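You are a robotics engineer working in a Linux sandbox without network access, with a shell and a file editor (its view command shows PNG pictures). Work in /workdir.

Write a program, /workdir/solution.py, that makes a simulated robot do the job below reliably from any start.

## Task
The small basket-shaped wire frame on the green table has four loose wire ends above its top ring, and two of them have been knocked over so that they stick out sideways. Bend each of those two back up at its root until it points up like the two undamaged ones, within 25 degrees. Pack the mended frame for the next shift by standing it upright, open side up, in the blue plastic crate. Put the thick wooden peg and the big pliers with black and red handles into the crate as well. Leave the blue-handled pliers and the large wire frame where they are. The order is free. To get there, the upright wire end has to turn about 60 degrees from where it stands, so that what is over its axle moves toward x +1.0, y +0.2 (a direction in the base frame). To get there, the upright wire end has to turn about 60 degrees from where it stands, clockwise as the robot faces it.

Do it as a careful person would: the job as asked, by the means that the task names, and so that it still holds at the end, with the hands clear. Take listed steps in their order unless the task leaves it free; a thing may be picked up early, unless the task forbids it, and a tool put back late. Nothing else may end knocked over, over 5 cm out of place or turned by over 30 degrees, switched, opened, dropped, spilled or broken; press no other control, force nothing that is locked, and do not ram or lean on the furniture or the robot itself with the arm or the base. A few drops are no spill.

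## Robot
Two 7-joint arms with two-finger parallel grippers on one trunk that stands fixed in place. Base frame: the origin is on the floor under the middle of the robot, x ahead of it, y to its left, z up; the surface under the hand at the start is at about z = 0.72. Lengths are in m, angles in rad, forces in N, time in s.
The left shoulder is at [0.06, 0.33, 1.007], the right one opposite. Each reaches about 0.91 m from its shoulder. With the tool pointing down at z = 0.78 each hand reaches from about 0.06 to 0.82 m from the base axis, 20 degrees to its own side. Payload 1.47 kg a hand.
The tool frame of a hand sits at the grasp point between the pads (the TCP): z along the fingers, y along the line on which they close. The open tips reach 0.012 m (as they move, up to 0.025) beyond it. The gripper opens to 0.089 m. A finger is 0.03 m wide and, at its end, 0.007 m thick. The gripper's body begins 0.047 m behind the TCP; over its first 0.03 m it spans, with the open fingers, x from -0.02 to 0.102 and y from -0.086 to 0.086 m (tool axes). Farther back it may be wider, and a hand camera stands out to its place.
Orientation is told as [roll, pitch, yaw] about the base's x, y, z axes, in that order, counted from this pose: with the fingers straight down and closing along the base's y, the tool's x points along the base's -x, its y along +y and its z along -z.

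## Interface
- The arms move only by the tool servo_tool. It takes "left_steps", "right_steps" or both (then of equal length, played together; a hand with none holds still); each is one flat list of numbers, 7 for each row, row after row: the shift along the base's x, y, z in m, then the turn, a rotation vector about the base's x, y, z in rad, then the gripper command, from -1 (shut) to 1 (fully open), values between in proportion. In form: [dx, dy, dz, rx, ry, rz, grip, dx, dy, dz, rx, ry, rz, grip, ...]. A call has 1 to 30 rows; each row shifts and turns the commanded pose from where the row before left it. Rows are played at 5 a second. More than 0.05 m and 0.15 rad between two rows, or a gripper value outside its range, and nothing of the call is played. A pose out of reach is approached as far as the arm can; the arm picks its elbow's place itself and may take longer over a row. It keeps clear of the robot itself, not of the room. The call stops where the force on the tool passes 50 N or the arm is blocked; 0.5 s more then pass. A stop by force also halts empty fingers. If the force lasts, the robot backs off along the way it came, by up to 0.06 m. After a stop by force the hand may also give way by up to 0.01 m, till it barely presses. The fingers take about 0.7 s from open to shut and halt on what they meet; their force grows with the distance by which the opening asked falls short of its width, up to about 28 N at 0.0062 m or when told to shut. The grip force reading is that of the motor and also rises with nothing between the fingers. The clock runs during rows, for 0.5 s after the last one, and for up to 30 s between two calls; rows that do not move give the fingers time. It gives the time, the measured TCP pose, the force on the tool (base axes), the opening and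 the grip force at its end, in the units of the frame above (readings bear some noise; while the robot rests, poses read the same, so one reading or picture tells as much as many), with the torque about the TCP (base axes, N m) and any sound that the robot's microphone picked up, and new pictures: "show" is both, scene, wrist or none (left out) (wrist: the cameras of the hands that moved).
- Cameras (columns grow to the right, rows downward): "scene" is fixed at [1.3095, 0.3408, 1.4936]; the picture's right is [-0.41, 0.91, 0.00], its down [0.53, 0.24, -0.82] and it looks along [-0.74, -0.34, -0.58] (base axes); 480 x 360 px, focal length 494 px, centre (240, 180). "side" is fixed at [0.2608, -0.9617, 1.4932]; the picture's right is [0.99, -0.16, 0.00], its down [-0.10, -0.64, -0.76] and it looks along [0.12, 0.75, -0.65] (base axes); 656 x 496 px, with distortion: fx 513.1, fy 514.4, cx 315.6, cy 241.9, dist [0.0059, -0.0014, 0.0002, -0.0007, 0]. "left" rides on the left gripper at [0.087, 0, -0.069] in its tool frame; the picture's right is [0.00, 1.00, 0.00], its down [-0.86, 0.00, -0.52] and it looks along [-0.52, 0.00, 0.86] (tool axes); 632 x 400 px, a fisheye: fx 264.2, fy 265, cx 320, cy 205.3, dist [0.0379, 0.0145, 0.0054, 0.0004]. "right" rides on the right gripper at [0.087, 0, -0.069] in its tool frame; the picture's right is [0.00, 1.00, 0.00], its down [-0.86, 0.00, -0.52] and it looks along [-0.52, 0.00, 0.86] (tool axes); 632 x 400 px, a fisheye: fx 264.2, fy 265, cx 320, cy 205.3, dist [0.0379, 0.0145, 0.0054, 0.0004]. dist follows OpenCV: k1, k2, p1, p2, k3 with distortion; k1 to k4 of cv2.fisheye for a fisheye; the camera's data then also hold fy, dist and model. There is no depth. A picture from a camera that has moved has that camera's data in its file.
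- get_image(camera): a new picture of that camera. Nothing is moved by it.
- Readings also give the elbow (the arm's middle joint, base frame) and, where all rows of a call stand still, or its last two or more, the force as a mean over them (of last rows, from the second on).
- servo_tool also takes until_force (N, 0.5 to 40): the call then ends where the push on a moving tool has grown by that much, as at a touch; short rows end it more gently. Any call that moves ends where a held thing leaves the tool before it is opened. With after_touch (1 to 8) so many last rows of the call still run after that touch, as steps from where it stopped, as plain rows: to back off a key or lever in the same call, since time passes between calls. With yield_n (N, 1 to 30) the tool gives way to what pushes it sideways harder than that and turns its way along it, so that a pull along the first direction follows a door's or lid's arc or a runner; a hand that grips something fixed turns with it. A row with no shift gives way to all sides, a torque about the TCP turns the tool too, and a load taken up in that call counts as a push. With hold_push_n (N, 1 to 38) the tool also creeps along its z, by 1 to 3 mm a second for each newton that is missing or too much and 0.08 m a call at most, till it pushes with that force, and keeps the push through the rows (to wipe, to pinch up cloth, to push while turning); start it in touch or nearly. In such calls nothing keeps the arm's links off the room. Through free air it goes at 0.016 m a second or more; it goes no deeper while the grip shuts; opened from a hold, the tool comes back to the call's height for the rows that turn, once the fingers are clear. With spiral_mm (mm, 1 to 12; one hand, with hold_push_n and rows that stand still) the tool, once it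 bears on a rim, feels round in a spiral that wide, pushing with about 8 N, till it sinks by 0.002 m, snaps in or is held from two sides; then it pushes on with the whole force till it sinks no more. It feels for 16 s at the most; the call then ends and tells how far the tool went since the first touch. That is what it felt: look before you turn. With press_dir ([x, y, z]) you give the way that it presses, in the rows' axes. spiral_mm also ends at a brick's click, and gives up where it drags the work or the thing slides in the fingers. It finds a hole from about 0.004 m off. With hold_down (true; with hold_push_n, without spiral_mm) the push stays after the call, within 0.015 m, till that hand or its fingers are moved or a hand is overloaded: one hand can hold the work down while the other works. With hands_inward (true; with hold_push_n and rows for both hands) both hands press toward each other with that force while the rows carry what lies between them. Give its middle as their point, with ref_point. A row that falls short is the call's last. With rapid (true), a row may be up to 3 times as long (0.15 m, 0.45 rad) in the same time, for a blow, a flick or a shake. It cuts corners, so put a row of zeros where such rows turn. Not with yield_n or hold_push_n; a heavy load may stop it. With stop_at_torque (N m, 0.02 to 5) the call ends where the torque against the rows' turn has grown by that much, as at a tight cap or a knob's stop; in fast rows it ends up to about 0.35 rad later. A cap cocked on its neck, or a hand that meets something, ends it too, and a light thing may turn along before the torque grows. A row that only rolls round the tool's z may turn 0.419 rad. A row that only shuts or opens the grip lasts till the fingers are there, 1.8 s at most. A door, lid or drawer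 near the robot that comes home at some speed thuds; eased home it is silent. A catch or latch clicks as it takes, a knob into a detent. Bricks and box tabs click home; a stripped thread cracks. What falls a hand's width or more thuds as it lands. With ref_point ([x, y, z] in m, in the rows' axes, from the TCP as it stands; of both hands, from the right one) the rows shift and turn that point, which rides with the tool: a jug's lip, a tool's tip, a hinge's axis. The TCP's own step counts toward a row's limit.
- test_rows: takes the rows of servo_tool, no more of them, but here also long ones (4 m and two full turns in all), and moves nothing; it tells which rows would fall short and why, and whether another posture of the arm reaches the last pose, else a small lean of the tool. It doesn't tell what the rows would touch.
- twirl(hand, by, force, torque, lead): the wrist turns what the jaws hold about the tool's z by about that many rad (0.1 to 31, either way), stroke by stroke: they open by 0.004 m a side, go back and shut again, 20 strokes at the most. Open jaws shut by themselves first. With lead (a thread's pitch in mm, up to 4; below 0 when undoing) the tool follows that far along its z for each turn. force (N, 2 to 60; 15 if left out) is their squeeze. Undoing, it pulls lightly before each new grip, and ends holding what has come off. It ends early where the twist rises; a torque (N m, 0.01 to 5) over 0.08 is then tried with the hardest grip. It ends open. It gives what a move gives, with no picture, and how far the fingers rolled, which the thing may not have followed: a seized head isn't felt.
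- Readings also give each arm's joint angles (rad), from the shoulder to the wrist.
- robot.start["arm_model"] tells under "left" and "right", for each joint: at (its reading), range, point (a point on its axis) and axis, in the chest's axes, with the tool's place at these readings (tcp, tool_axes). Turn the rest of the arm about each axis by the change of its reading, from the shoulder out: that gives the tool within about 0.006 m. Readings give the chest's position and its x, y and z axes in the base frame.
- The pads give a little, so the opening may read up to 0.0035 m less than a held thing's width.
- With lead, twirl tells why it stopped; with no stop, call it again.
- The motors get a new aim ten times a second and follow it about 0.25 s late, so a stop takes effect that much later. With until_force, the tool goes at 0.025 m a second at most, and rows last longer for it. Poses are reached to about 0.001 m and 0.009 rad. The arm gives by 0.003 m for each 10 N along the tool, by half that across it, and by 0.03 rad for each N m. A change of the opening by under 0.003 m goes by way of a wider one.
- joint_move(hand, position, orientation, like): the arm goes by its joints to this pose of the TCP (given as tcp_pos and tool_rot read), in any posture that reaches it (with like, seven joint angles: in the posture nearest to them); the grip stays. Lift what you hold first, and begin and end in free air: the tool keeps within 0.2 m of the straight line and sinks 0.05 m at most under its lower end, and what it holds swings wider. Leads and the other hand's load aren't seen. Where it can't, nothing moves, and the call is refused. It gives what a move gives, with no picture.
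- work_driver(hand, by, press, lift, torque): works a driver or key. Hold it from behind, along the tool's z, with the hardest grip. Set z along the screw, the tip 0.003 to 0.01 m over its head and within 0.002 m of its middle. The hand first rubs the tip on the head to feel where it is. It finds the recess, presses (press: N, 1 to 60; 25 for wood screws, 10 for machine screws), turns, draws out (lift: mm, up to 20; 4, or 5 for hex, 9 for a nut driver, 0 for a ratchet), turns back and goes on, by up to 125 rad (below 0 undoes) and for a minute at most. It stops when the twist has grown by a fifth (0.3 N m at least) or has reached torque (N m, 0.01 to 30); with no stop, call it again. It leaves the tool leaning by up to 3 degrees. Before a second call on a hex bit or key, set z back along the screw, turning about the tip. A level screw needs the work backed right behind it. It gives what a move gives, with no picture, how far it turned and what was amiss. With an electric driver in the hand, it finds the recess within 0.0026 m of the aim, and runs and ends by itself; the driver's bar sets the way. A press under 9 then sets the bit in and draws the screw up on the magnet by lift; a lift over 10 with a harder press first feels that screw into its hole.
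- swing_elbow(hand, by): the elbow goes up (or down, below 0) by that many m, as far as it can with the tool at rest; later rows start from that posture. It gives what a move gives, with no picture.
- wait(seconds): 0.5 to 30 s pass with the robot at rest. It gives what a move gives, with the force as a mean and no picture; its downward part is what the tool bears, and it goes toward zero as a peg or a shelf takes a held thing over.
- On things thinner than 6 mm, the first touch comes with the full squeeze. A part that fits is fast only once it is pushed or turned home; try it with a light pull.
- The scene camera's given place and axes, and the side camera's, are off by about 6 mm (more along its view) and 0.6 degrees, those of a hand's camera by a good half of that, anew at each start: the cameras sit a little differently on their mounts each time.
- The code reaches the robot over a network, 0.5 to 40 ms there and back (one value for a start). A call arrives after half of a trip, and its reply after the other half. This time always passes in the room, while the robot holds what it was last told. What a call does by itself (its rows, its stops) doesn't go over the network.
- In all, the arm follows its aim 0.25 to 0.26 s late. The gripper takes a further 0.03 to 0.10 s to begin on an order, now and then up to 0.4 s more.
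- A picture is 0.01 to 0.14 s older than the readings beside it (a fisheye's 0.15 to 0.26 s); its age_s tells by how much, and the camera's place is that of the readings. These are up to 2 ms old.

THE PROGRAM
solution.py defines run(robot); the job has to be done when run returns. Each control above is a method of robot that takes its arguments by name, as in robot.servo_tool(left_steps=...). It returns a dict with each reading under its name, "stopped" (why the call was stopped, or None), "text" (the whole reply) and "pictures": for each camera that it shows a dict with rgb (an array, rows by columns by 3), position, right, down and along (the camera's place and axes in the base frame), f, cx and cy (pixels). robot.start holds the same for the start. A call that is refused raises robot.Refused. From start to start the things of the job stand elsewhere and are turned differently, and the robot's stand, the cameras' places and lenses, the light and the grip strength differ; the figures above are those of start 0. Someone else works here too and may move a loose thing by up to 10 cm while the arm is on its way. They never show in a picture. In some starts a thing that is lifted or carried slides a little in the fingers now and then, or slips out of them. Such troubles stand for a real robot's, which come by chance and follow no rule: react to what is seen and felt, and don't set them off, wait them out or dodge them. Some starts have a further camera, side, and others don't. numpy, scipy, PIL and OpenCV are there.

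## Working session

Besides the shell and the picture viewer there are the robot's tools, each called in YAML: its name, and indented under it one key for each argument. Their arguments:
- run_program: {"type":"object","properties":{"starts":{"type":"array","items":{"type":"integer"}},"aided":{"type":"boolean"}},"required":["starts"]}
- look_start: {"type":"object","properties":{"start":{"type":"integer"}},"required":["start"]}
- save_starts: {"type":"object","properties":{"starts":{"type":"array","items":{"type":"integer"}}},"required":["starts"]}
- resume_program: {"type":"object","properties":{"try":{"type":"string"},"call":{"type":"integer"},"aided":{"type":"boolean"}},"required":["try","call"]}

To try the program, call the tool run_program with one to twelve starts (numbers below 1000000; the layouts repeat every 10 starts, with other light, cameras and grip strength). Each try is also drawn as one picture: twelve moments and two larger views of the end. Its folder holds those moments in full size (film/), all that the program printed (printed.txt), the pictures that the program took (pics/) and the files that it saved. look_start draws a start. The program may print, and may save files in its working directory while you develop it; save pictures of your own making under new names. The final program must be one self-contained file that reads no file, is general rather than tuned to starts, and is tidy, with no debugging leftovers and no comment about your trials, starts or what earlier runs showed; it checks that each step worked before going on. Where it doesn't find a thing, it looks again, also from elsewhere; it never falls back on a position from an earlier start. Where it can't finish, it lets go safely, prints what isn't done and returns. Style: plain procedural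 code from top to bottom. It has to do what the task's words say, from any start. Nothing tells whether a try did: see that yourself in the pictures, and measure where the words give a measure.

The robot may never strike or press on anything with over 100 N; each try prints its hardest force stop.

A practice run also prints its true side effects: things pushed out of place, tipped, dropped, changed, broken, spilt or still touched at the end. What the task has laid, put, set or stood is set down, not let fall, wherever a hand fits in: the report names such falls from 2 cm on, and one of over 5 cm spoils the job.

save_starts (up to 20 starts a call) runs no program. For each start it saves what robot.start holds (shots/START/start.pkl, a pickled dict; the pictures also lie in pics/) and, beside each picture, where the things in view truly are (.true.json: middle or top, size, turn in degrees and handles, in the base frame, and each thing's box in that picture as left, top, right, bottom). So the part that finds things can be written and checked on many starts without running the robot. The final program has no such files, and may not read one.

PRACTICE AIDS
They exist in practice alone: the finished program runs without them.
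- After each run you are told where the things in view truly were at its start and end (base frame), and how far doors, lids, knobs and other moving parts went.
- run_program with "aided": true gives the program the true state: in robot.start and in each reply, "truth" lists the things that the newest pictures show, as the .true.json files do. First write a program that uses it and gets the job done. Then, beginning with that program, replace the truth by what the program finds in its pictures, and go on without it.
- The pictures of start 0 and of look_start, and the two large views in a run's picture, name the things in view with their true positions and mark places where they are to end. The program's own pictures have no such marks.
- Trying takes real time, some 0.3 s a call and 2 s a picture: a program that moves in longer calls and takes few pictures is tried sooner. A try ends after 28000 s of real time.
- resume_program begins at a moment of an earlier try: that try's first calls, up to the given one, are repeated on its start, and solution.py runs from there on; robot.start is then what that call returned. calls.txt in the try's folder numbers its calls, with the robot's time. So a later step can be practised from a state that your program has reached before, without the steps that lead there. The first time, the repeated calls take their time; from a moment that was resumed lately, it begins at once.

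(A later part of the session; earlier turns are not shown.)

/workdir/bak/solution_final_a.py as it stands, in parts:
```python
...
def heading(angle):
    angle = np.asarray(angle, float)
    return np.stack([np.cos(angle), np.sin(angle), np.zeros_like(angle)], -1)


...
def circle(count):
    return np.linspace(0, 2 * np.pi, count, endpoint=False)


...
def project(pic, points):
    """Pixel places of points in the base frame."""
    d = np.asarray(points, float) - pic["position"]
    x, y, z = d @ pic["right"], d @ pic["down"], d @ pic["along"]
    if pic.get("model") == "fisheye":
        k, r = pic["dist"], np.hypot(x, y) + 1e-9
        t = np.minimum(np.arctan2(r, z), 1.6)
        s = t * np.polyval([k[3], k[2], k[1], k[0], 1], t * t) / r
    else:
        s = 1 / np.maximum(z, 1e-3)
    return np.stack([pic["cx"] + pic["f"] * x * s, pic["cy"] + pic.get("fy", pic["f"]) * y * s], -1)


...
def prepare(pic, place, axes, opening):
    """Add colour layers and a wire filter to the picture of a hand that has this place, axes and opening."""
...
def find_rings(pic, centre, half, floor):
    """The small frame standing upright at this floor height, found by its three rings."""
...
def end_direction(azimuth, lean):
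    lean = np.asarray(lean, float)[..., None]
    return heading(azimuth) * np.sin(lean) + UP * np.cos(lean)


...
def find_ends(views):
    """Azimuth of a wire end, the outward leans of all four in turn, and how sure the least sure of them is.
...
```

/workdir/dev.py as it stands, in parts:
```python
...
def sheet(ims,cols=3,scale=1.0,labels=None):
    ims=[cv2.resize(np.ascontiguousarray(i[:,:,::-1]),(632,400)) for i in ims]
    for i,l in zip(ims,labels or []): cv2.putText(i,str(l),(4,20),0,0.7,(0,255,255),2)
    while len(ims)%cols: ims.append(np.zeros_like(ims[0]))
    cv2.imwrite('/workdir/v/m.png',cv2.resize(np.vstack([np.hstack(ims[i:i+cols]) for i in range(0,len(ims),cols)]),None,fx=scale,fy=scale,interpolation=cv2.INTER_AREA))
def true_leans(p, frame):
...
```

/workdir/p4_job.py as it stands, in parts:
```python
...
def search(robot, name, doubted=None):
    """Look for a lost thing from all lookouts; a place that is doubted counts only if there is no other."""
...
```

run_program:
  starts: [50,51,52,53,54,55,56,57,58,59]

```text
start 50: the program ran to its end; ended at 474 s after 276 calls; force stops 0; side effects: none; picture: runs/031_start50/film.png
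truly, at the start (base frame, m): small started wire frame middle [0.64, -0.05, 0.77], turned 180.0 degrees; crate top [0.681, 0.259, 0.733], turned 180.0 degrees; thick wooden mandrel middle [0.37, -0.233, 0.78], turned 87.0 degrees; combination pliers middle [0.423, -0.469, 0.728], turned -98.0 degrees; small blue pliers middle [0.419, 0.0, 0.727], turned -85.0 degrees; pliers handle middle [0.443, 0.012, 0.726], turned to 6.0 degrees (shut 0.0, open 32.0); short cut length of wire middle [0.404, 0.31, 0.721]; middle cut length of wire middle [0.439, 0.33, 0.721]; long cut length of wire middle [0.37, 0.345, 0.721]
truly, at the end (base frame, m): small started wire frame middle [0.753, 0.249, 0.784], turned -149.0 degrees; crate top [0.681, 0.259, 0.733], turned 180.0 degrees; thick wooden mandrel middle [0.549, 0.228, 0.793], turned 170.0 degrees; combination pliers middle [0.628, 0.273, 0.742], turned 92.0 degrees; raised wire end middle middle [0.595, -0.508, 0.977], turned to 0.0 degrees (shut 0.0, open 178.0); raised wire end tip middle [0.614, -0.493, 0.987], turned to -0.0 degrees (shut 0.0, open 178.0); steel parts dish middle [0.43, 0.68, 0.741], turned 180.0 degrees
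truly, parts that move: pliers handle turns from 0 (shut) to 32 (open) degrees: 6 at the start, 1 to 6 on the way, 4.7 at the end; raised wire end middle turns from 0 (shut) to 178 (open) degrees: 0 at the start, 0 to 0 on the way, 0 at the end; raised wire end tip turns from 0 (shut) to 178 (open) degrees: -0 at the start, -0 to -0 on the way, -0 at the end; pliers handle turns from 0 (shut) to 32 (open) degrees: 6 at the start, 6 to 6 on the way, 6 at the end; pliers handle turns from 0 (shut) to 32 (open) degrees: 1 at the start, 1 to 1 on the way, 1 at the end; raised wire end turns from 0 (shut) to 178 (open) degrees: -0 at the start, -0 to -0 on the way, -0 at the end; short hooked wire end middle turns from 0 (shut) to 178 (open) degrees: 0 at the start, 0 to 0 on the way, 0 at the end; upright wire end tip turns from 0 (shut) to 178 (open) degrees: -0 at the start, -0 to -0 on the way, -0 at the end

start 51: the program ran to its end; ended at 566 s after 340 calls; force stops 0; side effects: none; picture: runs/031_start51/film.png
truly, at the start (base frame, m): small started wire frame middle [0.64, 0.05, 0.77], turned 180.0 degrees; crate top [0.681, 0.359, 0.733], turned 180.0 degrees; thick wooden mandrel middle [0.737, -0.137, 0.78], turned -18.0 degrees; combination pliers middle [0.397, -0.518, 0.728], turned 86.0 degrees; small blue pliers middle [0.419, 0.1, 0.727], turned -85.0 degrees; pliers handle middle [0.443, 0.112, 0.726], turned to 6.0 degrees (shut 0.0, open 32.0); raised wire end tip middle [0.614, -0.393, 0.987], turned to -0.0 degrees (shut 0.0, open 178.0); raised wire end middle middle [0.595, -0.408, 0.977], turned to 0.0 degrees (shut 0.0, open 178.0)
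truly, at the end (base frame, m): small started wire frame middle [0.753, 0.357, 0.784], turned -147.0 degrees; crate top [0.681, 0.359, 0.733], turned 180.0 degrees; thick wooden mandrel middle [0.55, 0.315, 0.793], turned -6.0 degrees; combination pliers middle [0.63, 0.371, 0.742], turned 91.0 degrees; raised wire end middle [0.58, -0.417, 0.966], turned to -0.0 degrees (shut 0.0, open 178.0); raised wire end middle middle [0.595, -0.408, 0.977], turned to 0.0 degrees (shut 0.0, open 178.0); raised wire end tip middle [0.614, -0.393, 0.987], turned to -0.0 degrees (shut 0.0, open 178.0); long cut length of wire middle [0.37, 0.445, 0.721]; short cut length of wire middle [0.404, 0.41, 0.721]; middle cut length of wire middle [0.439, 0.43, 0.721]
truly, parts that move: pliers handle turns from 0 (shut) to 32 (open) degrees: 6 at the start, -0 to 6 on the way, 0 at the end; raised wire end tip turns from 0 (shut) to 178 (open) degrees: -0 at the start, -0 to -0 on the way, -0 at the end; raised wire end middle turns from 0 (shut) to 178 (open) degrees: 0 at the start, 0 to 0 on the way, 0 at the end; pliers handle turns from 0 (shut) to 32 (open) degrees: 1 at the start, 1 to 1 on the way, 1 at the end; pliers handle turns from 0 (shut) to 32 (open) degrees: 6 at the start, 6 to 6 on the way, 6 at the end; upright wire end tip turns from 0 (shut) to 178 (open) degrees: -0 at the start, -0 to -0 on the way, -0 at the end; upright wire end middle turns from 0 (shut) to 178 (open) degrees: 0 at the start, -0.1 to 0.1 on the way, 0 at the end; upright wire end tip turns from 0 (shut) to 178 (open) degrees: -0 at the start, -0 to -0 on the way, -0 at the end
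Trouble: the pliers slipped out of the fingers
Trouble: the peg slipped out of the fingers

start 52: the program ran to its end; ended at 432 s after 262 calls; force stops 0; side effects: none; picture: runs/031_start52/film.png
truly, at the start (base frame, m): small started wire frame middle [0.59, 0.0, 0.77], turned 180.0 degrees; crate top [0.631, 0.309, 0.733], turned 180.0 degrees; thick wooden mandrel middle [0.625, -0.155, 0.78], turned -143.0 degrees; combination pliers middle [0.364, -0.282, 0.728], turned -82.0 degrees; upright wire end tip middle [0.556, 0.141, 0.85], turned to -0.0 degrees (shut 0.0, open 178.0); raised wire end tip middle [0.564, -0.443, 0.987], turned to -0.0 degrees (shut 0.0, open 178.0); raised wire end middle middle [0.545, -0.458, 0.977], turned to 0.0 degrees (shut 0.0, open 178.0); upright wire end middle middle [0.563, 0.113, 0.836], turned to 0.0 degrees (shut 0.0, open 178.0); pliers handle middle [0.388, -0.264, 0.728], turned to 1.0 degrees (shut 0.0, open 32.0); small blue pliers middle [0.369, 0.05, 0.727], turned -85.0 degrees; pliers handle middle [0.393, 0.062, 0.726], turned to 6.0 degrees (shut 0.0, open 32.0)
truly, at the end (base frame, m): small started wire frame middle [0.703, 0.316, 0.784], turned 120.0 degrees; crate top [0.631, 0.309, 0.733], turned 180.0 degrees; thick wooden mandrel middle [0.503, 0.284, 0.793], turned 53.0 degrees; combination pliers middle [0.563, 0.29, 0.741], turned -89.0 degrees; raised wire end middle [0.53, -0.467, 0.966], turned to -0.0 degrees (shut 0.0, open 178.0); raised wire end middle middle [0.545, -0.458, 0.977], turned to 0.0 degrees (shut 0.0, open 178.0); raised wire end tip middle [0.564, -0.443, 0.987], turned to -0.0 degrees (shut 0.0, open 178.0); straight wire end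 tip middle [0.543, -0.348, 0.869], turned to -0.0 degrees (shut 0.0, open 178.0); steel parts dish middle [0.38, 0.73, 0.741], turned 180.0 degrees; long cut length of wire middle [0.32, 0.395, 0.721]; wire S-hook middle [0.46, 0.62, 0.722], turned -55.0 degrees; middle cut length of wire middle [0.389, 0.38, 0.721]
truly, parts that move: upright wire end tip turns from 0 (shut) to 178 (open) degrees: -0 at the start, -0 to -0 on the way, -0 at the end; raised wire end tip turns from 0 (shut) to 178 (open) degrees: -0 at the start, -0 to -0 on the way, -0 at the end; raised wire end middle turns from 0 (shut) to 178 (open) degrees: 0 at the start, 0 to 0 on the way, 0 at the end; upright wire end middle turns from 0 (shut) to 178 (open) degrees: 0 at the start, 0 to 0 on the way, -0 at the end; pliers handle turns from 0 (shut) to 32 (open) degrees: 1 at the start, 1 to 1 on the way, 1 at the end; pliers handle turns from 0 (shut) to 32 (open) degrees: 6 at the start, 6 to 6 on the way, 6 at the end; pliers handle turns from 0 (shut) to 32 (open) degrees: 6 at the start, -0 to 6 on the way, -0 at the end; raised wire end turns from 0 (shut) to 178 (open) degrees: -0 at the start, -0 to -0 on the way, -0 at the end
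Trouble: the picture does not show the pliers between the fingers

start 53: the program ran to its end; ended at 528 s after 319 calls; force stops 0; side effects: none; picture: runs/031_start53/film.png
truly, at the start (base frame, m): small started wire frame middle [0.54, 0.0, 0.77], turned 180.0 degrees; crate top [0.581, 0.309, 0.733], turned 180.0 degrees; thick wooden mandrel middle [0.574, -0.229, 0.78], turned 136.0 degrees; combination pliers middle [0.298, -0.547, 0.728], turned -63.0 degrees; raised wire end tip middle [0.514, -0.443, 0.987], turned to -0.0 degrees (shut 0.0, open 178.0); raised wire end middle middle [0.495, -0.458, 0.977], turned to 0.0 degrees (shut 0.0, open 178.0)
truly, at the end (base frame, m): small started wire frame middle [0.651, 0.308, 0.784], turned -150.0 degrees; crate top [0.581, 0.309, 0.733], turned 180.0 degrees; thick wooden mandrel middle [0.45, 0.287, 0.793], turned 15.0 degrees; combination pliers middle [0.512, 0.297, 0.741], turned -90.0 degrees; raised wire end middle [0.48, -0.467, 0.966], turned to -0.0 degrees (shut 0.0, open 178.0); raised wire end middle middle [0.495, -0.458, 0.977], turned to 0.0 degrees (shut 0.0, open 178.0); raised wire end tip middle [0.514, -0.443, 0.987], turned to -0.0 degrees (shut 0.0, open 178.0); straight wire end tip middle [0.493, -0.348, 0.869], turned to -0.0 degrees (shut 0.0, open 178.0); short hooked wire end middle middle [0.682, -0.51, 0.988], turned to 0.0 degrees (shut 0.0, open 178.0); upright wire end tip middle [0.59, 0.371, 0.9], turned to 0.2 degrees (shut 0.0, open 178.0); short hooked wire end tip middle [0.693, -0.511, 0.997], turned to -0.0 degrees (shut 0.0, open 178.0); large wire frame middle [0.606, -0.516, 0.87], turned 180.0 degrees; wire S-hook middle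 [0.41, 0.62, 0.722], turned -55.0 degrees; steel parts dish middle [0.33, 0.73, 0.741], turned 180.0 degrees; upright wire end middle middle [0.591, 0.37, 0.868], turned to -0.0 degrees (shut 0.0, open 178.0); long cut length of wire middle [0.27, 0.395, 0.721]
truly, parts that move: raised wire end tip turns from 0 (shut) to 178 (open) degrees: -0 at the start, -0 to -0 on the way, -0 at the end; raised wire end middle turns from 0 (shut) to 178 (open) degrees: 0 at the start, 0 to 0 on the way, 0 at the end; pliers handle turns from 0 (shut) to 32 (open) degrees: 1 at the start, -0 to 22.6 on the way, -0 at the end; short hooked wire end middle turns from 0 (shut) to 178 (open) degrees: 0 at the start, 0 to 0 on the way, 0 at the end; pliers handle turns from 0 (shut) to 32 (open) degrees: 1 at the start, 1 to 1 on the way, 1 at the end; pliers handle turns from 0 (shut) to 32 (open) degrees: 6 at the start, 6 to 6 on the way, 6 at the end; raised wire end turns from 0 (shut) to 178 (open) degrees: -0 at the start, -0 to -0 on the way, -0 at the end; short hooked wire end tip turns from 0 (shut) to 178 (open) degrees: -0 at the start, -0 to -0 on the way, -0 at the end
Trouble: the hand met something on its way to the pliers

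start 54: the program ran to its end; ended at 493 s after 321 calls; force stops 0; side effects: none; picture: runs/031_start54/film.png
truly, at the start (base frame, m): small started wire frame middle [0.54, 0.0, 0.77], turned 180.0 degrees; crate top [0.581, 0.309, 0.733], turned 180.0 degrees; thick wooden mandrel middle [0.529, -0.196, 0.78], turned 122.0 degrees; combination pliers middle [0.261, -0.501, 0.728], turned -91.0 degrees; raised wire end tip middle [0.514, -0.443, 0.987], turned to -0.0 degrees (shut 0.0, open 178.0); raised wire end middle middle [0.495, -0.458, 0.977], turned to 0.0 degrees (shut 0.0, open 178.0); pliers handle middle [0.343, 0.062, 0.726], turned to 6.0 degrees (shut 0.0, open 32.0); small blue pliers middle [0.319, 0.05, 0.727], turned -85.0 degrees
truly, at the end (base frame, m): small started wire frame middle [0.651, 0.329, 0.784], turned -102.0 degrees; crate top [0.582, 0.309, 0.733], turned 180.0 degrees; thick wooden mandrel middle [0.451, 0.264, 0.793], turned 45.0 degrees; combination pliers middle [0.529, 0.301, 0.741], turned -83.0 degrees; raised wire end middle [0.48, -0.467, 0.966], turned to -0.0 degrees (shut 0.0, open 178.0); raised wire end middle middle [0.495, -0.458, 0.977], turned to 0.0 degrees (shut 0.0, open 178.0); raised wire end tip middle [0.514, -0.443, 0.987], turned to -0.0 degrees (shut 0.0, open 178.0); short hooked wire end middle middle [0.682, -0.51, 0.988], turned to 0.0 degrees (shut 0.0, open 178.0); short hooked wire end tip middle [0.693, -0.511, 0.997], turned to -0.0 degrees (shut 0.0, open 178.0); upright wire end tip middle [0.563, 0.326, 0.899], turned to 0.1 degrees (shut 0.0, open 178.0); large wire frame middle [0.606, -0.516, 0.87], turned 180.0 degrees; wire S-hook middle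 [0.41, 0.62, 0.722], turned -55.0 degrees; steel parts dish middle [0.33, 0.73, 0.741], turned 180.0 degrees; upright wire end middle middle [0.564, 0.327, 0.867], turned to 0.3 degrees (shut 0.0, open 178.0); long cut length of wire middle [0.27, 0.395, 0.721]; upright wire end tip middle [0.649, 0.418, 0.897], turned to -0.0 degrees (shut 0.0, open 178.0)
truly, parts that move: raised wire end tip turns from 0 (shut) to 178 (open) degrees: -0 at the start, -0 to -0 on the way, -0 at the end; raised wire end middle turns from 0 (shut) to 178 (open) degrees: 0 at the start, 0 to 0 on the way, 0 at the end; pliers handle turns from 0 (shut) to 32 (open) degrees: 6 at the start, -0 to 6 on the way, -0 at the end; pliers handle turns from 0 (shut) to 32 (open) degrees: 1 at the start, 1 to 1 on the way, 1 at the end; short hooked wire end middle turns from 0 (shut) to 178 (open) degrees: 0 at the start, 0 to 0 on the way, 0 at the end; pliers handle turns from 0 (shut) to 32 (open) degrees: 6 at the start, 6 to 6 on the way, 6 at the end; raised wire end turns from 0 (shut) to 178 (open) degrees: -0 at the start, -0 to -0 on the way, -0 at the end; short hooked wire end tip turns from 0 (shut) to 178 (open) degrees: -0 at the start, -0 to -0 on the way, -0 at the end
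Trouble: the pliers slipped out of the fingers
Trouble: the pliers slipped out of the fingers
Trouble: the pliers slipped out of the fingers
Trouble: the peg slipped out of the fingers
Trouble: the peg slipped out of the fingers

start 55: the program ran to its end; ended at 560 s after 334 calls; force stops 0; side effects: none; picture: runs/031_start55/film.png
truly, at the start (base frame, m): small started wire frame middle [0.66, -0.125, 0.77], turned 164.0 degrees; crate top [0.711, 0.233, 0.733], turned 173.0 degrees; thick wooden mandrel middle [0.415, -0.231, 0.78], turned -4.0 degrees; combination pliers middle [0.394, -0.612, 0.728], turned -94.0 degrees; small blue pliers middle [0.419, 0.0, 0.727], turned -85.0 degrees; pliers handle middle [0.443, 0.012, 0.726], turned to 6.0 degrees (shut 0.0, open 32.0)
truly, at the end (base frame, m): small started wire frame middle [0.782, 0.221, 0.784], turned -155.0 degrees; crate top [0.712, 0.233, 0.733], turned 173.0 degrees; thick wooden mandrel middle [0.572, 0.21, 0.793], turned -38.0 degrees; combination pliers middle [0.653, 0.229, 0.742], turned -98.0 degrees; raised wire end middle middle [0.595, -0.508, 0.977], turned to 0.0 degrees (shut 0.0, open 178.0); raised wire end tip middle [0.614, -0.493, 0.987], turned to -0.0 degrees (shut 0.0, open 178.0); steel parts dish middle [0.43, 0.68, 0.741], turned 180.0 degrees; wire S-hook middle [0.51, 0.57, 0.722], turned -55.0 degrees
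truly, parts that move: pliers handle turns from 0 (shut) to 32 (open) degrees: 6 at the start, -0 to 6 on the way, 0 at the end; pliers handle turns from 0 (shut) to 32 (open) degrees: 6 at the start, 6 to 6 on the way, 6 at the end; pliers handle turns from 0 (shut) to 32 (open) degrees: 1 at the start, 1 to 1 on the way, 1 at the end; raised wire end turns from 0 (shut) to 178 (open) degrees: -0 at the start, -0 to -0 on the way, -0 at the end; raised wire end middle turns from 0 (shut) to 178 (open) degrees: 0 at the start, 0 to 0 on the way, 0 at the end; raised wire end tip turns from 0 (shut) to 178 (open) degrees: -0 at the start, -0 to -0 on the way, -0 at the end; short hooked wire end middle turns from 0 (shut) to 178 (open) degrees: 0 at the start, 0 to 0 on the way, 0 at the end; upright wire end tip turns from 0 (shut) to 178 (open) degrees: -0 at the start, -0 to -0 on the way, -0 at the end
Trouble: the pliers slipped out of the fingers
Trouble: the pliers slipped out of the fingers

start 56: the program ran to its end; ended at 495 s after 338 calls; force stops 0; side effects: none; picture: runs/031_start56/film.png
truly, at the start (base frame, m): small started wire frame middle [0.54, 0.05, 0.77], turned 180.0 degrees; crate top [0.581, 0.359, 0.733], turned 180.0 degrees; thick wooden mandrel middle [0.571, -0.105, 0.78], turned 142.0 degrees; combination pliers middle [0.315, -0.305, 0.728], turned -89.0 degrees; raised wire end tip middle [0.514, -0.393, 0.987], turned to -0.0 degrees (shut 0.0, open 178.0); raised wire end middle middle [0.495, -0.408, 0.977], turned to 0.0 degrees (shut 0.0, open 178.0); raised wire end middle [0.48, -0.417, 0.966], turned to -0.0 degrees (shut 0.0, open 178.0); pliers handle middle [0.343, 0.112, 0.726],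 turned to 6.0 degrees (shut 0.0, open 32.0); small blue pliers middle [0.319, 0.1, 0.727], turned -85.0 degrees; plastic crate middle [0.581, 0.358, 0.806], turned 180.0 degrees; short cut length of wire middle [0.304, 0.41, 0.721]
truly, at the end (base frame, m): small started wire frame middle [0.652, 0.363, 0.784], turned 119.0 degrees; crate top [0.581, 0.359, 0.733], turned 180.0 degrees; thick wooden mandrel middle [0.48, 0.297, 0.752], turned 5.0 degrees; combination pliers middle [0.512, 0.344, 0.741], turned -90.0 degrees; raised wire end middle [0.48, -0.417, 0.966], turned to -0.0 degrees (shut 0.0, open 178.0); raised wire end middle middle [0.495, -0.408, 0.977], turned to 0.0 degrees (shut 0.0, open 178.0); raised wire end tip middle [0.514, -0.393, 0.987], turned to -0.0 degrees (shut 0.0, open 178.0); upright wire end tip middle [0.591, 0.428, 0.89], turned to 0.7 degrees (shut 0.0, open 178.0); long cut length of wire middle [0.27, 0.445, 0.721]; middle cut length of wire middle [0.339, 0.43, 0.721]; short cut length of wire middle [0.304, 0.41, 0.721]; wire S-hook middle [0.41, 0.67, 0.722], turned -55.0 degrees; short hooked wire end middle middle [0.682, -0.46, 0.988], turned to 0.0 degrees (shut 0.0, open 178.0); straight wire end tip middle [0.493, -0.298, 0.869], turned to -0.0 degrees (shut 0.0, open 178.0); short hooked wire end tip middle [0.693, -0.461, 0.997], turned to -0.0 degrees (shut 0.0, open 178.0); steel parts dish middle [0.33, 0.78, 0.741], turned 180.0 degrees
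truly, parts that move: raised wire end tip turns from 0 (shut) to 178 (open) degrees: -0 at the start, -0 to -0 on the way, -0 at the end; raised wire end middle turns from 0 (shut) to 178 (open) degrees: 0 at the start, 0 to 0 on the way, 0 at the end; raised wire end turns from 0 (shut) to 178 (open) degrees: -0 at the start, -0 to -0 on the way, -0 at the end; pliers handle turns from 0 (shut) to 32 (open) degrees: 6 at the start, -0 to 6 on the way, -0 at the end; short hooked wire end middle turns from 0 (shut) to 178 (open) degrees: 0 at the start, 0 to 0 on the way, 0 at the end; short hooked wire end tip turns from 0 (shut) to 178 (open) degrees: -0 at the start, -0 to -0 on the way, -0 at the end; long hooked wire end turns from 0 (shut) to 178 (open) degrees: -0 at the start, -0 to -0 on the way, -0 at the end; long hooked wire end tip turns from 0 (shut) to 178 (open) degrees: 0 at the start, 0 to 0 on the way, 0 at the end
Trouble: the peg slipped out of the fingers
Trouble: the peg slipped out of the fingers
Trouble: the fingers missed the peg

start 57: the program ran to its end; ended at 554 s after 322 calls; force stops 0; side effects: none; picture: runs/031_start57/film.png
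truly, at the start (base frame, m): small started wire frame middle [0.567, -0.018, 0.77], turned 172.0 degrees; crate top [0.631, 0.309, 0.733], turned 180.0 degrees; thick wooden mandrel middle [0.664, -0.195, 0.78], turned 72.0 degrees; combination pliers middle [0.346, -0.542, 0.728], turned -81.0 degrees; raised wire end tip middle [0.564, -0.443, 0.987], turned to -0.0 degrees (shut 0.0, open 178.0); raised wire end middle middle [0.545, -0.458, 0.977], turned to 0.0 degrees (shut 0.0, open 178.0); small blue pliers middle [0.369, 0.05, 0.727], turned -85.0 degrees; pliers handle middle [0.393, 0.062, 0.726], turned to 6.0 degrees (shut 0.0, open 32.0)
truly, at the end (base frame, m): small started wire frame middle [0.699, 0.307, 0.784], turned -149.0 degrees; crate top [0.631, 0.309, 0.733], turned 180.0 degrees; thick wooden mandrel middle [0.497, 0.275, 0.793], turned 132.0 degrees; combination pliers middle [0.562, 0.292, 0.741], turned -90.0 degrees; raised wire end middle [0.53, -0.467, 0.966], turned to -0.0 degrees (shut 0.0, open 178.0); raised wire end middle middle [0.545, -0.458, 0.977], turned to 0.0 degrees (shut 0.0, open 178.0); raised wire end tip middle [0.564, -0.443, 0.987], turned to -0.0 degrees (shut 0.0, open 178.0); straight wire end tip middle [0.543, -0.348, 0.869], turned to -0.0 degrees (shut 0.0, open 178.0); steel parts dish middle [0.38, 0.73, 0.741], turned 180.0 degrees; long cut length of wire middle [0.32, 0.395, 0.721]; middle cut length of wire middle [0.389, 0.38, 0.721]; upright wire end tip middle [0.638, 0.368, 0.9], turned to 0.4 degrees (shut 0.0, open 178.0); short cut length of wire middle [0.354, 0.36, 0.721]
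truly, parts that move: raised wire end tip turns from 0 (shut) to 178 (open) degrees: -0 at the start, -0 to -0 on the way, -0 at the end; raised wire end middle turns from 0 (shut) to 178 (open) degrees: 0 at the start, 0 to 0 on the way, 0 at the end; pliers handle turns from 0 (shut) to 32 (open) degrees: 6 at the start, -0 to 6 on the way, -0 at the end; pliers handle turns from 0 (shut) to 32 (open) degrees: 1 at the start, 1 to 1 on the way, 1 at the end; pliers handle turns from 0 (shut) to 32 (open) degrees: 6 at the start, 6 to 6 on the way, 6 at the end; raised wire end turns from 0 (shut) to 178 (open) degrees: -0 at the start, -0 to -0 on the way, -0 at the end; short hooked wire end middle turns from 0 (shut) to 178 (open) degrees: 0 at the start, 0 to 0 on the way, 0 at the end; upright wire end tip turns from 0 (shut) to 178 (open) degrees: -0 at the start, -0 to -0 on the way, -0 at the end
Trouble: the hand met something on its way to the pliers

start 58: the program ran to its end; ended at 526 s after 308 calls; force stops 0; side effects: none; picture: runs/031_start58/film.png
truly, at the start (base frame, m): small started wire frame middle [0.54, 0.0, 0.77], turned 180.0 degrees; crate top [0.581, 0.309, 0.733], turned 180.0 degrees; thick wooden mandrel middle [0.31, -0.09, 0.78], turned 34.0 degrees; combination pliers middle [0.294, -0.616, 0.728], turned -122.0 degrees; raised wire end tip middle [0.514, -0.443, 0.987], turned to -0.0 degrees (shut 0.0, open 178.0); raised wire end middle middle [0.495, -0.458, 0.977], turned to 0.0 degrees (shut 0.0, open 178.0); pliers handle middle [0.343, 0.062, 0.726], turned to 6.0 degrees (shut 0.0, open 32.0); small blue pliers middle [0.319, 0.05, 0.727], turned -85.0 degrees; plastic crate middle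 [0.581, 0.308, 0.806], turned 180.0 degrees; short cut length of wire middle [0.304, 0.36, 0.721]; middle cut length of wire middle [0.339, 0.38, 0.721]
truly, at the end (base frame, m): small started wire frame middle [0.652, 0.307, 0.784], turned 119.0 degrees; crate top [0.581, 0.309, 0.733], turned 180.0 degrees; thick wooden mandrel middle [0.449, 0.27, 0.793], turned -57.0 degrees; combination pliers middle [0.512, 0.303, 0.741], turned -90.0 degrees; raised wire end middle [0.48, -0.467, 0.966], turned to -0.0 degrees (shut 0.0, open 178.0); raised wire end middle middle [0.495, -0.458, 0.977], turned to 0.0 degrees (shut 0.0, open 178.0); raised wire end tip middle [0.514, -0.443, 0.987], turned to -0.0 degrees (shut 0.0, open 178.0); straight wire end tip middle [0.493, -0.348, 0.869], turned to -0.0 degrees (shut 0.0, open 178.0); short hooked wire end middle middle [0.682, -0.51, 0.988], turned to 0.0 degrees (shut 0.0, open 178.0); short hooked wire end tip middle [0.693, -0.511, 0.997], turned to -0.0 degrees (shut 0.0, open 178.0); large wire frame middle [0.606, -0.516, 0.87], turned 180.0 degrees; upright wire end tip middle [0.593, 0.371, 0.89], turned to 2.1 degrees (shut 0.0, open 178.0); wire S-hook middle [0.41, 0.62, 0.722], turned -55.0 degrees; steel parts dish middle [0.33, 0.73, 0.741], turned 180.0 degrees; long cut length of wire middle [0.27, 0.395, 0.721]; middle cut length of wire middle [0.339, 0.38, 0.721]
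truly, parts that move: raised wire end tip turns from 0 (shut) to 178 (open) degrees: -0 at the start, -0 to -0 on the way, -0 at the end; raised wire end middle turns from 0 (shut) to 178 (open) degrees: 0 at the start, 0 to 0 on the way, 0 at the end; pliers handle turns from 0 (shut) to 32 (open) degrees: 6 at the start, -0 to 6 on the way, 0 at the end; pliers handle turns from 0 (shut) to 32 (open) degrees: 6 at the start, 6 to 6 on the way, 6 at the end; pliers handle turns from 0 (shut) to 32 (open) degrees: 1 at the start, 1 to 1 on the way, 1 at the end; short hooked wire end middle turns from 0 (shut) to 178 (open) degrees: 0 at the start, 0 to 0 on the way, 0 at the end; short hooked wire end tip turns from 0 (shut) to 178 (open) degrees: -0 at the start, -0 to -0 on the way, -0 at the end; long hooked wire end tip turns from 0 (shut) to 178 (open) degrees: 0 at the start, 0 to 0 on the way, 0 at the end

start 59: the program ran to its end; ended at 531 s after 308 calls; force stops 0; side effects: none; picture: runs/031_start59/film.png
truly, at the start (base frame, m): small started wire frame middle [0.59, 0.0, 0.77], turned 180.0 degrees; crate top [0.631, 0.309, 0.733], turned 180.0 degrees; thick wooden mandrel middle [0.656, -0.262, 0.78], turned -155.0 degrees; combination pliers middle [0.365, -0.469, 0.728], turned 92.0 degrees; raised wire end tip middle [0.564, -0.443, 0.987], turned to -0.0 degrees (shut 0.0, open 178.0); raised wire end middle middle [0.545, -0.458, 0.977], turned to 0.0 degrees (shut 0.0, open 178.0)
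truly, at the end (base frame, m): small started wire frame middle [0.702, 0.316, 0.784], turned -147.0 degrees; crate top [0.631, 0.308, 0.733], turned 180.0 degrees; thick wooden mandrel middle [0.503, 0.345, 0.793], turned -62.0 degrees; combination pliers middle [0.581, 0.316, 0.742], turned 90.0 degrees; raised wire end middle [0.53, -0.467, 0.966], turned to -0.0 degrees (shut 0.0, open 178.0); raised wire end middle middle [0.545, -0.458, 0.977], turned to 0.0 degrees (shut 0.0, open 178.0); raised wire end tip middle [0.564, -0.443, 0.987], turned to -0.0 degrees (shut 0.0, open 178.0); steel parts dish middle [0.38, 0.73, 0.741], turned 180.0 degrees; long cut length of wire middle [0.32, 0.395, 0.721]; wire S-hook middle [0.46, 0.62, 0.722], turned -55.0 degrees; upright wire end tip middle [0.638, 0.376, 0.9], turned to 0.2 degrees (shut 0.0, open 178.0); middle cut length of wire middle [0.389, 0.38, 0.721]; short cut length of wire middle [0.354, 0.36, 0.721]
truly, parts that move: raised wire end tip turns from 0 (shut) to 178 (open) degrees: -0 at the start, -0 to -0 on the way, -0 at the end; raised wire end middle turns from 0 (shut) to 178 (open) degrees: 0 at the start, 0 to 0 on the way, 0 at the end; pliers handle turns from 0 (shut) to 32 (open) degrees: 1 at the start, -0 to 6 on the way, 0 at the end; pliers handle turns from 0 (shut) to 32 (open) degrees: 1 at the start, 1 to 1 on the way, 1 at the end; pliers handle turns from 0 (shut) to 32 (open) degrees: 6 at the start, 6 to 6 on the way, 6 at the end; raised wire end turns from 0 (shut) to 178 (open) degrees: -0 at the start, -0 to -0 on the way, -0 at the end; short hooked wire end middle turns from 0 (shut) to 178 (open) degrees: 0 at the start, 0 to 0 on the way, 0 at the end; upright wire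 end tip turns from 0 (shut) to 178 (open) degrees: -0 at the start, -0 to -0 on the way, -0 at the end
```

View /workdir/runs/031_start56/film.png

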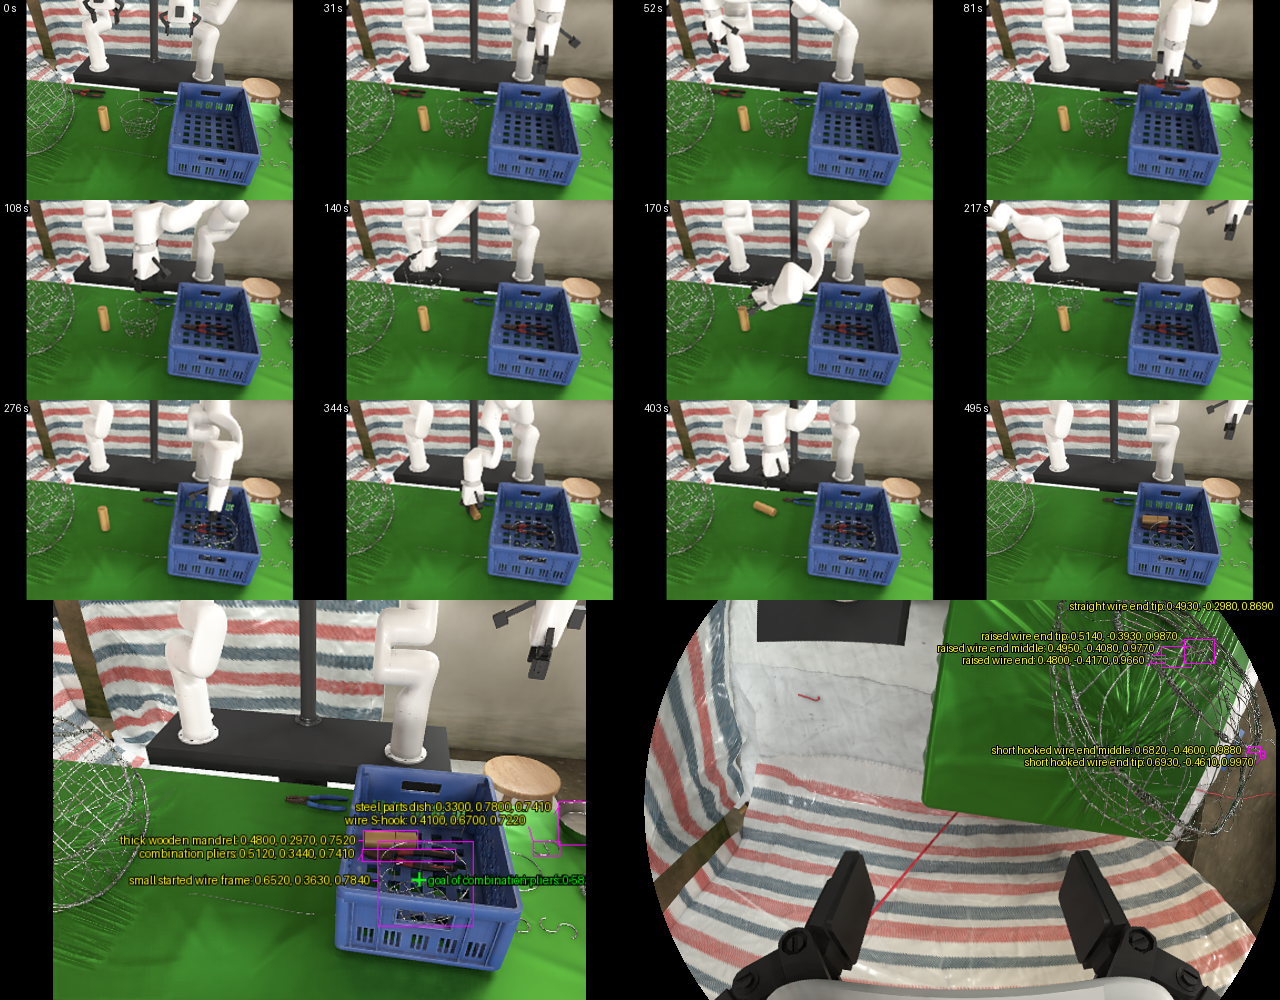

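```bash
cd /workdir && ls runs/031_start56 runs/031_start56/film && ls runs/031_start56/pics | tail -12 && cat runs/031_start56/printed.txt && head -3 runs/031_start56/calls.txt && wc -l runs/031_start56/calls.txt
```

```text
runs/031_start56:
calls.txt
film
film.png
pics
printed.txt
solution.py

runs/031_start56/film:
00_0s.png
01_31s.png
02_52s.png
03_81s.png
04_108s.png
05_140s.png
06_170s.png
07_217s.png
08_276s.png
09_344s.png
10_403s.png
11_495s.png
348_left.json
348_left.png
361_left.json
361_left.png
365_left.json
365_left.png
369_left.json
369_left.png
373_left.json
373_left.png
377_left.json
377_left.png
Trouble: the peg slipped out of the fingers
Trouble: the peg slipped out of the fingers
Trouble: the fingers missed the peg
1 2.9 s servo_tool
2 5.4 s servo_tool
3 6.4 s wait
338 runs/031_start56/calls.txt
```

```bash
cd /workdir && cat runs/031_start56/pics/377_left.json; echo; cat > chk.py <<'E'
"""chk.py RUNPREFIX : measure the wire ends in the last pictures of each try, and draw a montage"""
import sys, glob, json, re, os
import numpy as np, cv2
sys.path.insert(0,'/workdir')
import importlib.util
spec=importlib.util.spec_from_file_location('S','/workdir/bak/solution_final_a.py'); S=importlib.util.module_from_spec(spec); spec.loader.exec_module(S)
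def load(p):
    j=json.load(open(p[:-4]+'.json')); j=j.get('camera',j) if isinstance(j.get('camera'),dict) else j
    pic={k:(np.array(v) if isinstance(v,list) else v) for k,v in j.items()}
    pic['rgb']=cv2.imread(p)[...,::-1].copy()
    # tool frame from camera frame
    C=np.array([[0,1,0],[-0.86,0,-0.52],[-0.52,0,0.86]]); C/=np.linalg.norm(C,axis=1,keepdims=True)
    axes=np.array([pic['right'],pic['down'],pic['along']]).T@C
    place=pic['position']-axes@np.array([0.087,0,-0.069])
    return S.prepare(pic,place,axes,0.089),place
tiles=[]
for d in sorted(glob.glob('/workdir/runs/'+sys.argv[1]+'_start*'),key=lambda s:int(s.split('start')[-1])):
    ps=sorted(glob.glob(d+'/pics/*_left.png'))[-2:]
    views=[]
    for p in ps:
        pic,place=load(p)
        f=S.find_rings(pic,np.array([*place[:2],.733]),0.15,.733); views.append((pic,f['foot']))
    yaw,leans,sure=S.find_ends(views)
    print(os.path.basename(d),'frame',np.round(views[0][1],3),'leans',np.round(np.degrees(leans)).astype(int),'sure %.2f'%sure)
    pic,foot=views[-1]; im=pic['rgb'][...,::-1].copy(); k=2
    im=cv2.resize(im,None,fx=k,fy=k,interpolation=cv2.INTER_CUBIC)
    for a in yaw+S.circle(4):   # circle = where an undamaged end's tip would be
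        tip=foot+S.RING_R*S.heading(a)+S.RING_H*S.UP+0.076*S.end_direction(a,S.UPRIGHT)
        cv2.circle(im,tuple(np.round(S.project(pic,tip)*k+.5).astype(int)),12,(0,255,255),1)
    c=np.round(S.project(pic,foot+0.12*S.UP)*k).astype(int); im=np.pad(im,((400,400),(400,400),(0,0)))
    t=im[c[1]+400-290:c[1]+400+290,c[0]+400-290:c[0]+400+290].copy()
    cv2.putText(t,d.split('start')[-1],(8,30),0,1,(255,255,255),2); tiles.append(cv2.resize(t,(400,400),interpolation=cv2.INTER_AREA))
while len(tiles)%4: tiles.append(np.zeros_like(tiles[0]))
cv2.imwrite('/workdir/v/m.png',np.vstack([np.hstack(tiles[i:i+4]) for i in range(0,len(tiles),4)]))
E
python3 chk.py 031
```

```text
{"position": [0.7883, 0.3539, 1.0487], "right": [-0.0527, -0.9986, 0.0048], "down": [-0.8543, 0.0476, 0.5175], "along": [-0.5171, 0.0232, -0.8556], "f": 264.2, "cx": 320.0, "cy": 205.3, "fy": 265.0, "dist": [0.0379, 0.0145, 0.0054, 0.0004], "model": "fisheye", "age_s": 0.217}
031_start50 frame [0.749 0.247 0.734] leans [4 4 2 4] sure 0.23
031_start51 frame [0.753 0.357 0.733] leans [3 3 3 4] sure 0.13
031_start52 frame [0.703 0.315 0.723] leans [-4  1  6  2] sure 0.12
031_start53 frame [0.652 0.309 0.737] leans [ 4  5 -5  5] sure 0.25
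031_start54 frame [0.653 0.329 0.732] leans [-7 -6  3  0] sure 0.26
031_start55 frame [0.783 0.226 0.735] leans [  4   6   1 -24] sure 0.00
031_start56 frame [0.652 0.363 0.729] leans [-5  3  6  4] sure 0.33
031_start57 frame [0.7   0.312 0.738] leans [-5 -3  2  4] sure 0.33
031_start58 frame [0.651 0.311 0.739] leans [2 0 4 4] sure 0.20
031_start59 frame [0.704 0.313 0.733] leans [5 0 4 5] sure 0.10
```

View /workdir/v/m.png

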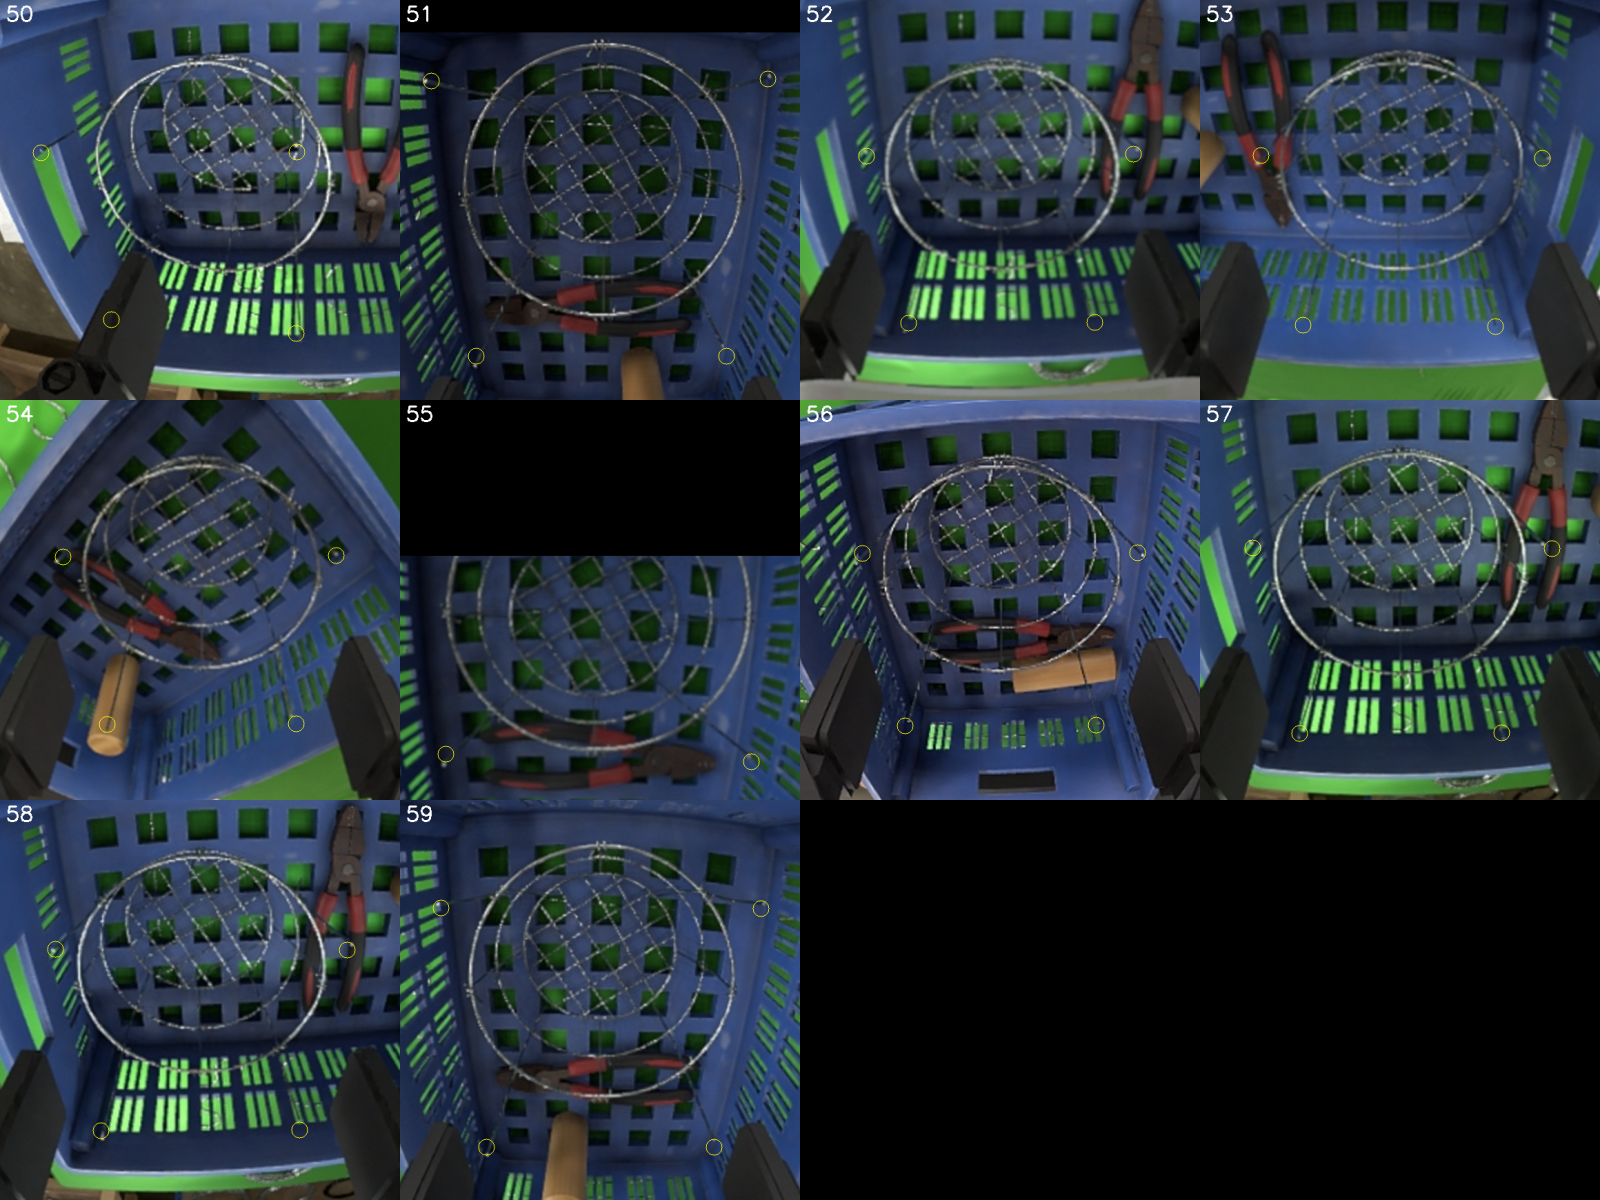

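```bash
cd /workdir && ls runs/031_start55/pics/*.png | tail -8; for f in $(ls runs/031_start55/pics/*.json | tail -7); do cut -c1-100 $f; echo; done; tail -30 runs/031_start55/calls.txt | tr '\n' ';'
```

```text
runs/031_start55/pics/346_left.png
runs/031_start55/pics/351_left.png
runs/031_start55/pics/355_left.png
runs/031_start55/pics/359_left.png
runs/031_start55/pics/363_left.png
runs/031_start55/pics/367_left.png
runs/031_start55/pics/371_left.png
runs/031_start55/pics/375_left.png
{"position": [0.6811, 0.1044, 1.0484], "right": [-0.995, 0.1003, -0.0064], "down": [0.0824, 0.8512, 

{"position": [0.5788, 0.123, 1.0494], "right": [-1.0, -0.0022, -0.0001], "down": [-0.002, 0.8545, 0.

{"position": [0.6621, 0.1468, 1.048], "right": [-1.0, 0.0042, 0.0036], "down": [0.0055, 0.8545, 0.51

{"position": [0.5721, 0.1178, 1.0487], "right": [-1.0, -0.0038, 0.0001], "down": [-0.0032, 0.8549, 0

{"position": [0.6785, 0.0983, 1.0503], "right": [-0.9947, 0.1033, -0.0028], "down": [0.0871, 0.8525,

{"position": [0.7062, 0.3665, 1.0504], "right": [0.9962, -0.0871, 0.0015], "down": [-0.0754, -0.8528

{"position": [0.7689, 0.2299, 1.0497], "right": [-0.1032, -0.9947, -0.0023], "down": [-0.8528, 0.087

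305 524.7 s get_image;306 524.9 s test_rows;307 530.7 s servo_tool;308 531.7 s wait;309 531.7 s get_image;310 532.2 s test_rows;311 533.5 s servo_tool;312 534.5 s wait;313 534.6 s get_image;314 535.0 s test_rows;315 535.9 s servo_tool;316 536.9 s wait;317 537.0 s get_image;318 538.8 s test_rows;319 540.1 s servo_tool;320 541.2 s wait;321 541.2 s get_image;322 541.4 s test_rows;323 542.6 s servo_tool;324 543.6 s wait;325 543.7 s get_image;326 543.9 s test_rows;327 549.7 s servo_tool;328 550.7 s wait;329 550.8 s get_image;330 551.0 s test_rows;331 554.2 s servo_tool;332 555.2 s wait;333 555.2 s get_image;334 559.6 s servo_tool;
```

```bash
cd /workdir && cat > chk2.py <<'E'
import sys
sys.argv=[sys.argv[0],'none']+sys.argv[1:]
src=open('/workdir/chk.py').read().split('tiles=[]')[0]; exec(src)
d='/workdir/runs/'+sys.argv[2]
ps=sorted(glob.glob(d+'/pics/*_*.png')); tiles=[]; 
for p in ps:
    if not re.search('_(left|right).png',p): continue
    pic,place=load(p)
    if not .97<place[2]<1.0: continue
    for fl in (.72,.733):
        f=S.find_rings(pic,np.array([*place[:2],fl]),0.2,fl)
        if f['score']>.6: break
    if f['score']<.6: continue
    yaw,leans,sure=S.find_ends([(pic,f['foot'])])
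    print(os.path.basename(p),np.round(f['foot'],3),'yaw %.0f'%np.degrees(yaw),np.round(np.degrees(leans)).astype(int),'%.2f'%sure)
    tiles.append((p,pic,f['foot']))
for k in (2,3,4):
    v=[(a,b) for _,a,b in tiles[-k:]]; y,l,s=S.find_ends(v); print(k,'views',np.round(np.degrees(l)).astype(int),'%.2f'%s)
cv2.imwrite('/workdir/v/m.png',np.hstack([cv2.resize(t[1]['rgb'][:,100:540,::-1],None,fx=1.7,fy=1.7,interpolation=cv2.INTER_CUBIC) for t in tiles[-3:-1]]))
E
python3 chk2.py 031_start55
```

```text
027_left.png [ 0.656 -0.129  0.723] yaw 88 [ 65  62   4 -24] 0.00
032_left.png [ 0.665 -0.121  0.723] yaw 87 [73 64 39  4] 0.02
213_left.png [ 0.656 -0.121  0.723] yaw 87 [64 63  4  5] 0.45
219_left.png [ 0.656 -0.129  0.722] yaw 88 [ 64  60   4 -24] 0.00
246_left.png [ 0.61  -0.114  0.723] yaw 59 [ 3 62 65  5] 0.07
251_left.png [ 0.606 -0.121  0.723] yaw 59 [ 5 64 63  0] 0.18
270_left.png [ 0.609 -0.117  0.723] yaw 59 [ 4 64  1  5] 0.17
275_left.png [ 0.604 -0.124  0.723] yaw 59 [ 4 65  2 -1] 0.11
296_left.png [ 0.601 -0.123  0.723] yaw 59 [ 5  2 -6  1] 0.11
302_left.png [ 0.606 -0.116  0.722] yaw 59 [4 3 1 5] 0.17
306_left.png [ 0.606 -0.116  0.722] yaw 59 [4 2 2 5] 0.02
311_left.png [ 0.601 -0.123  0.722] yaw 59 [ 4  4  2 -1] 0.12
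315_left.png [ 0.612 -0.121  0.722] yaw 59 [ 5  2 84  4] 0.00
346_left.png [0.783 0.226 0.735] yaw 39 [ 4  4  2 47] 0.02
351_left.png [0.782 0.216 0.736] yaw 1 [-10  -1  -6  -4] 0.14
359_left.png [0.782 0.216 0.737] yaw 38 [-31 -30  -5   5] 0.01
367_left.png [0.781 0.216 0.736] yaw 40 [-24  -3   6   4] 0.00
371_left.png [0.783 0.226 0.735] yaw 38 [  4   4   2 -24] 0.00
375_left.png [0.788 0.22  0.736] yaw 38 [-24 -10  -1 -24] 0.00
2 views [  4   6   1 -24] 0.00
3 views [4 1 3 4] 0.12
4 views [4 0 3 4] 0.06
```

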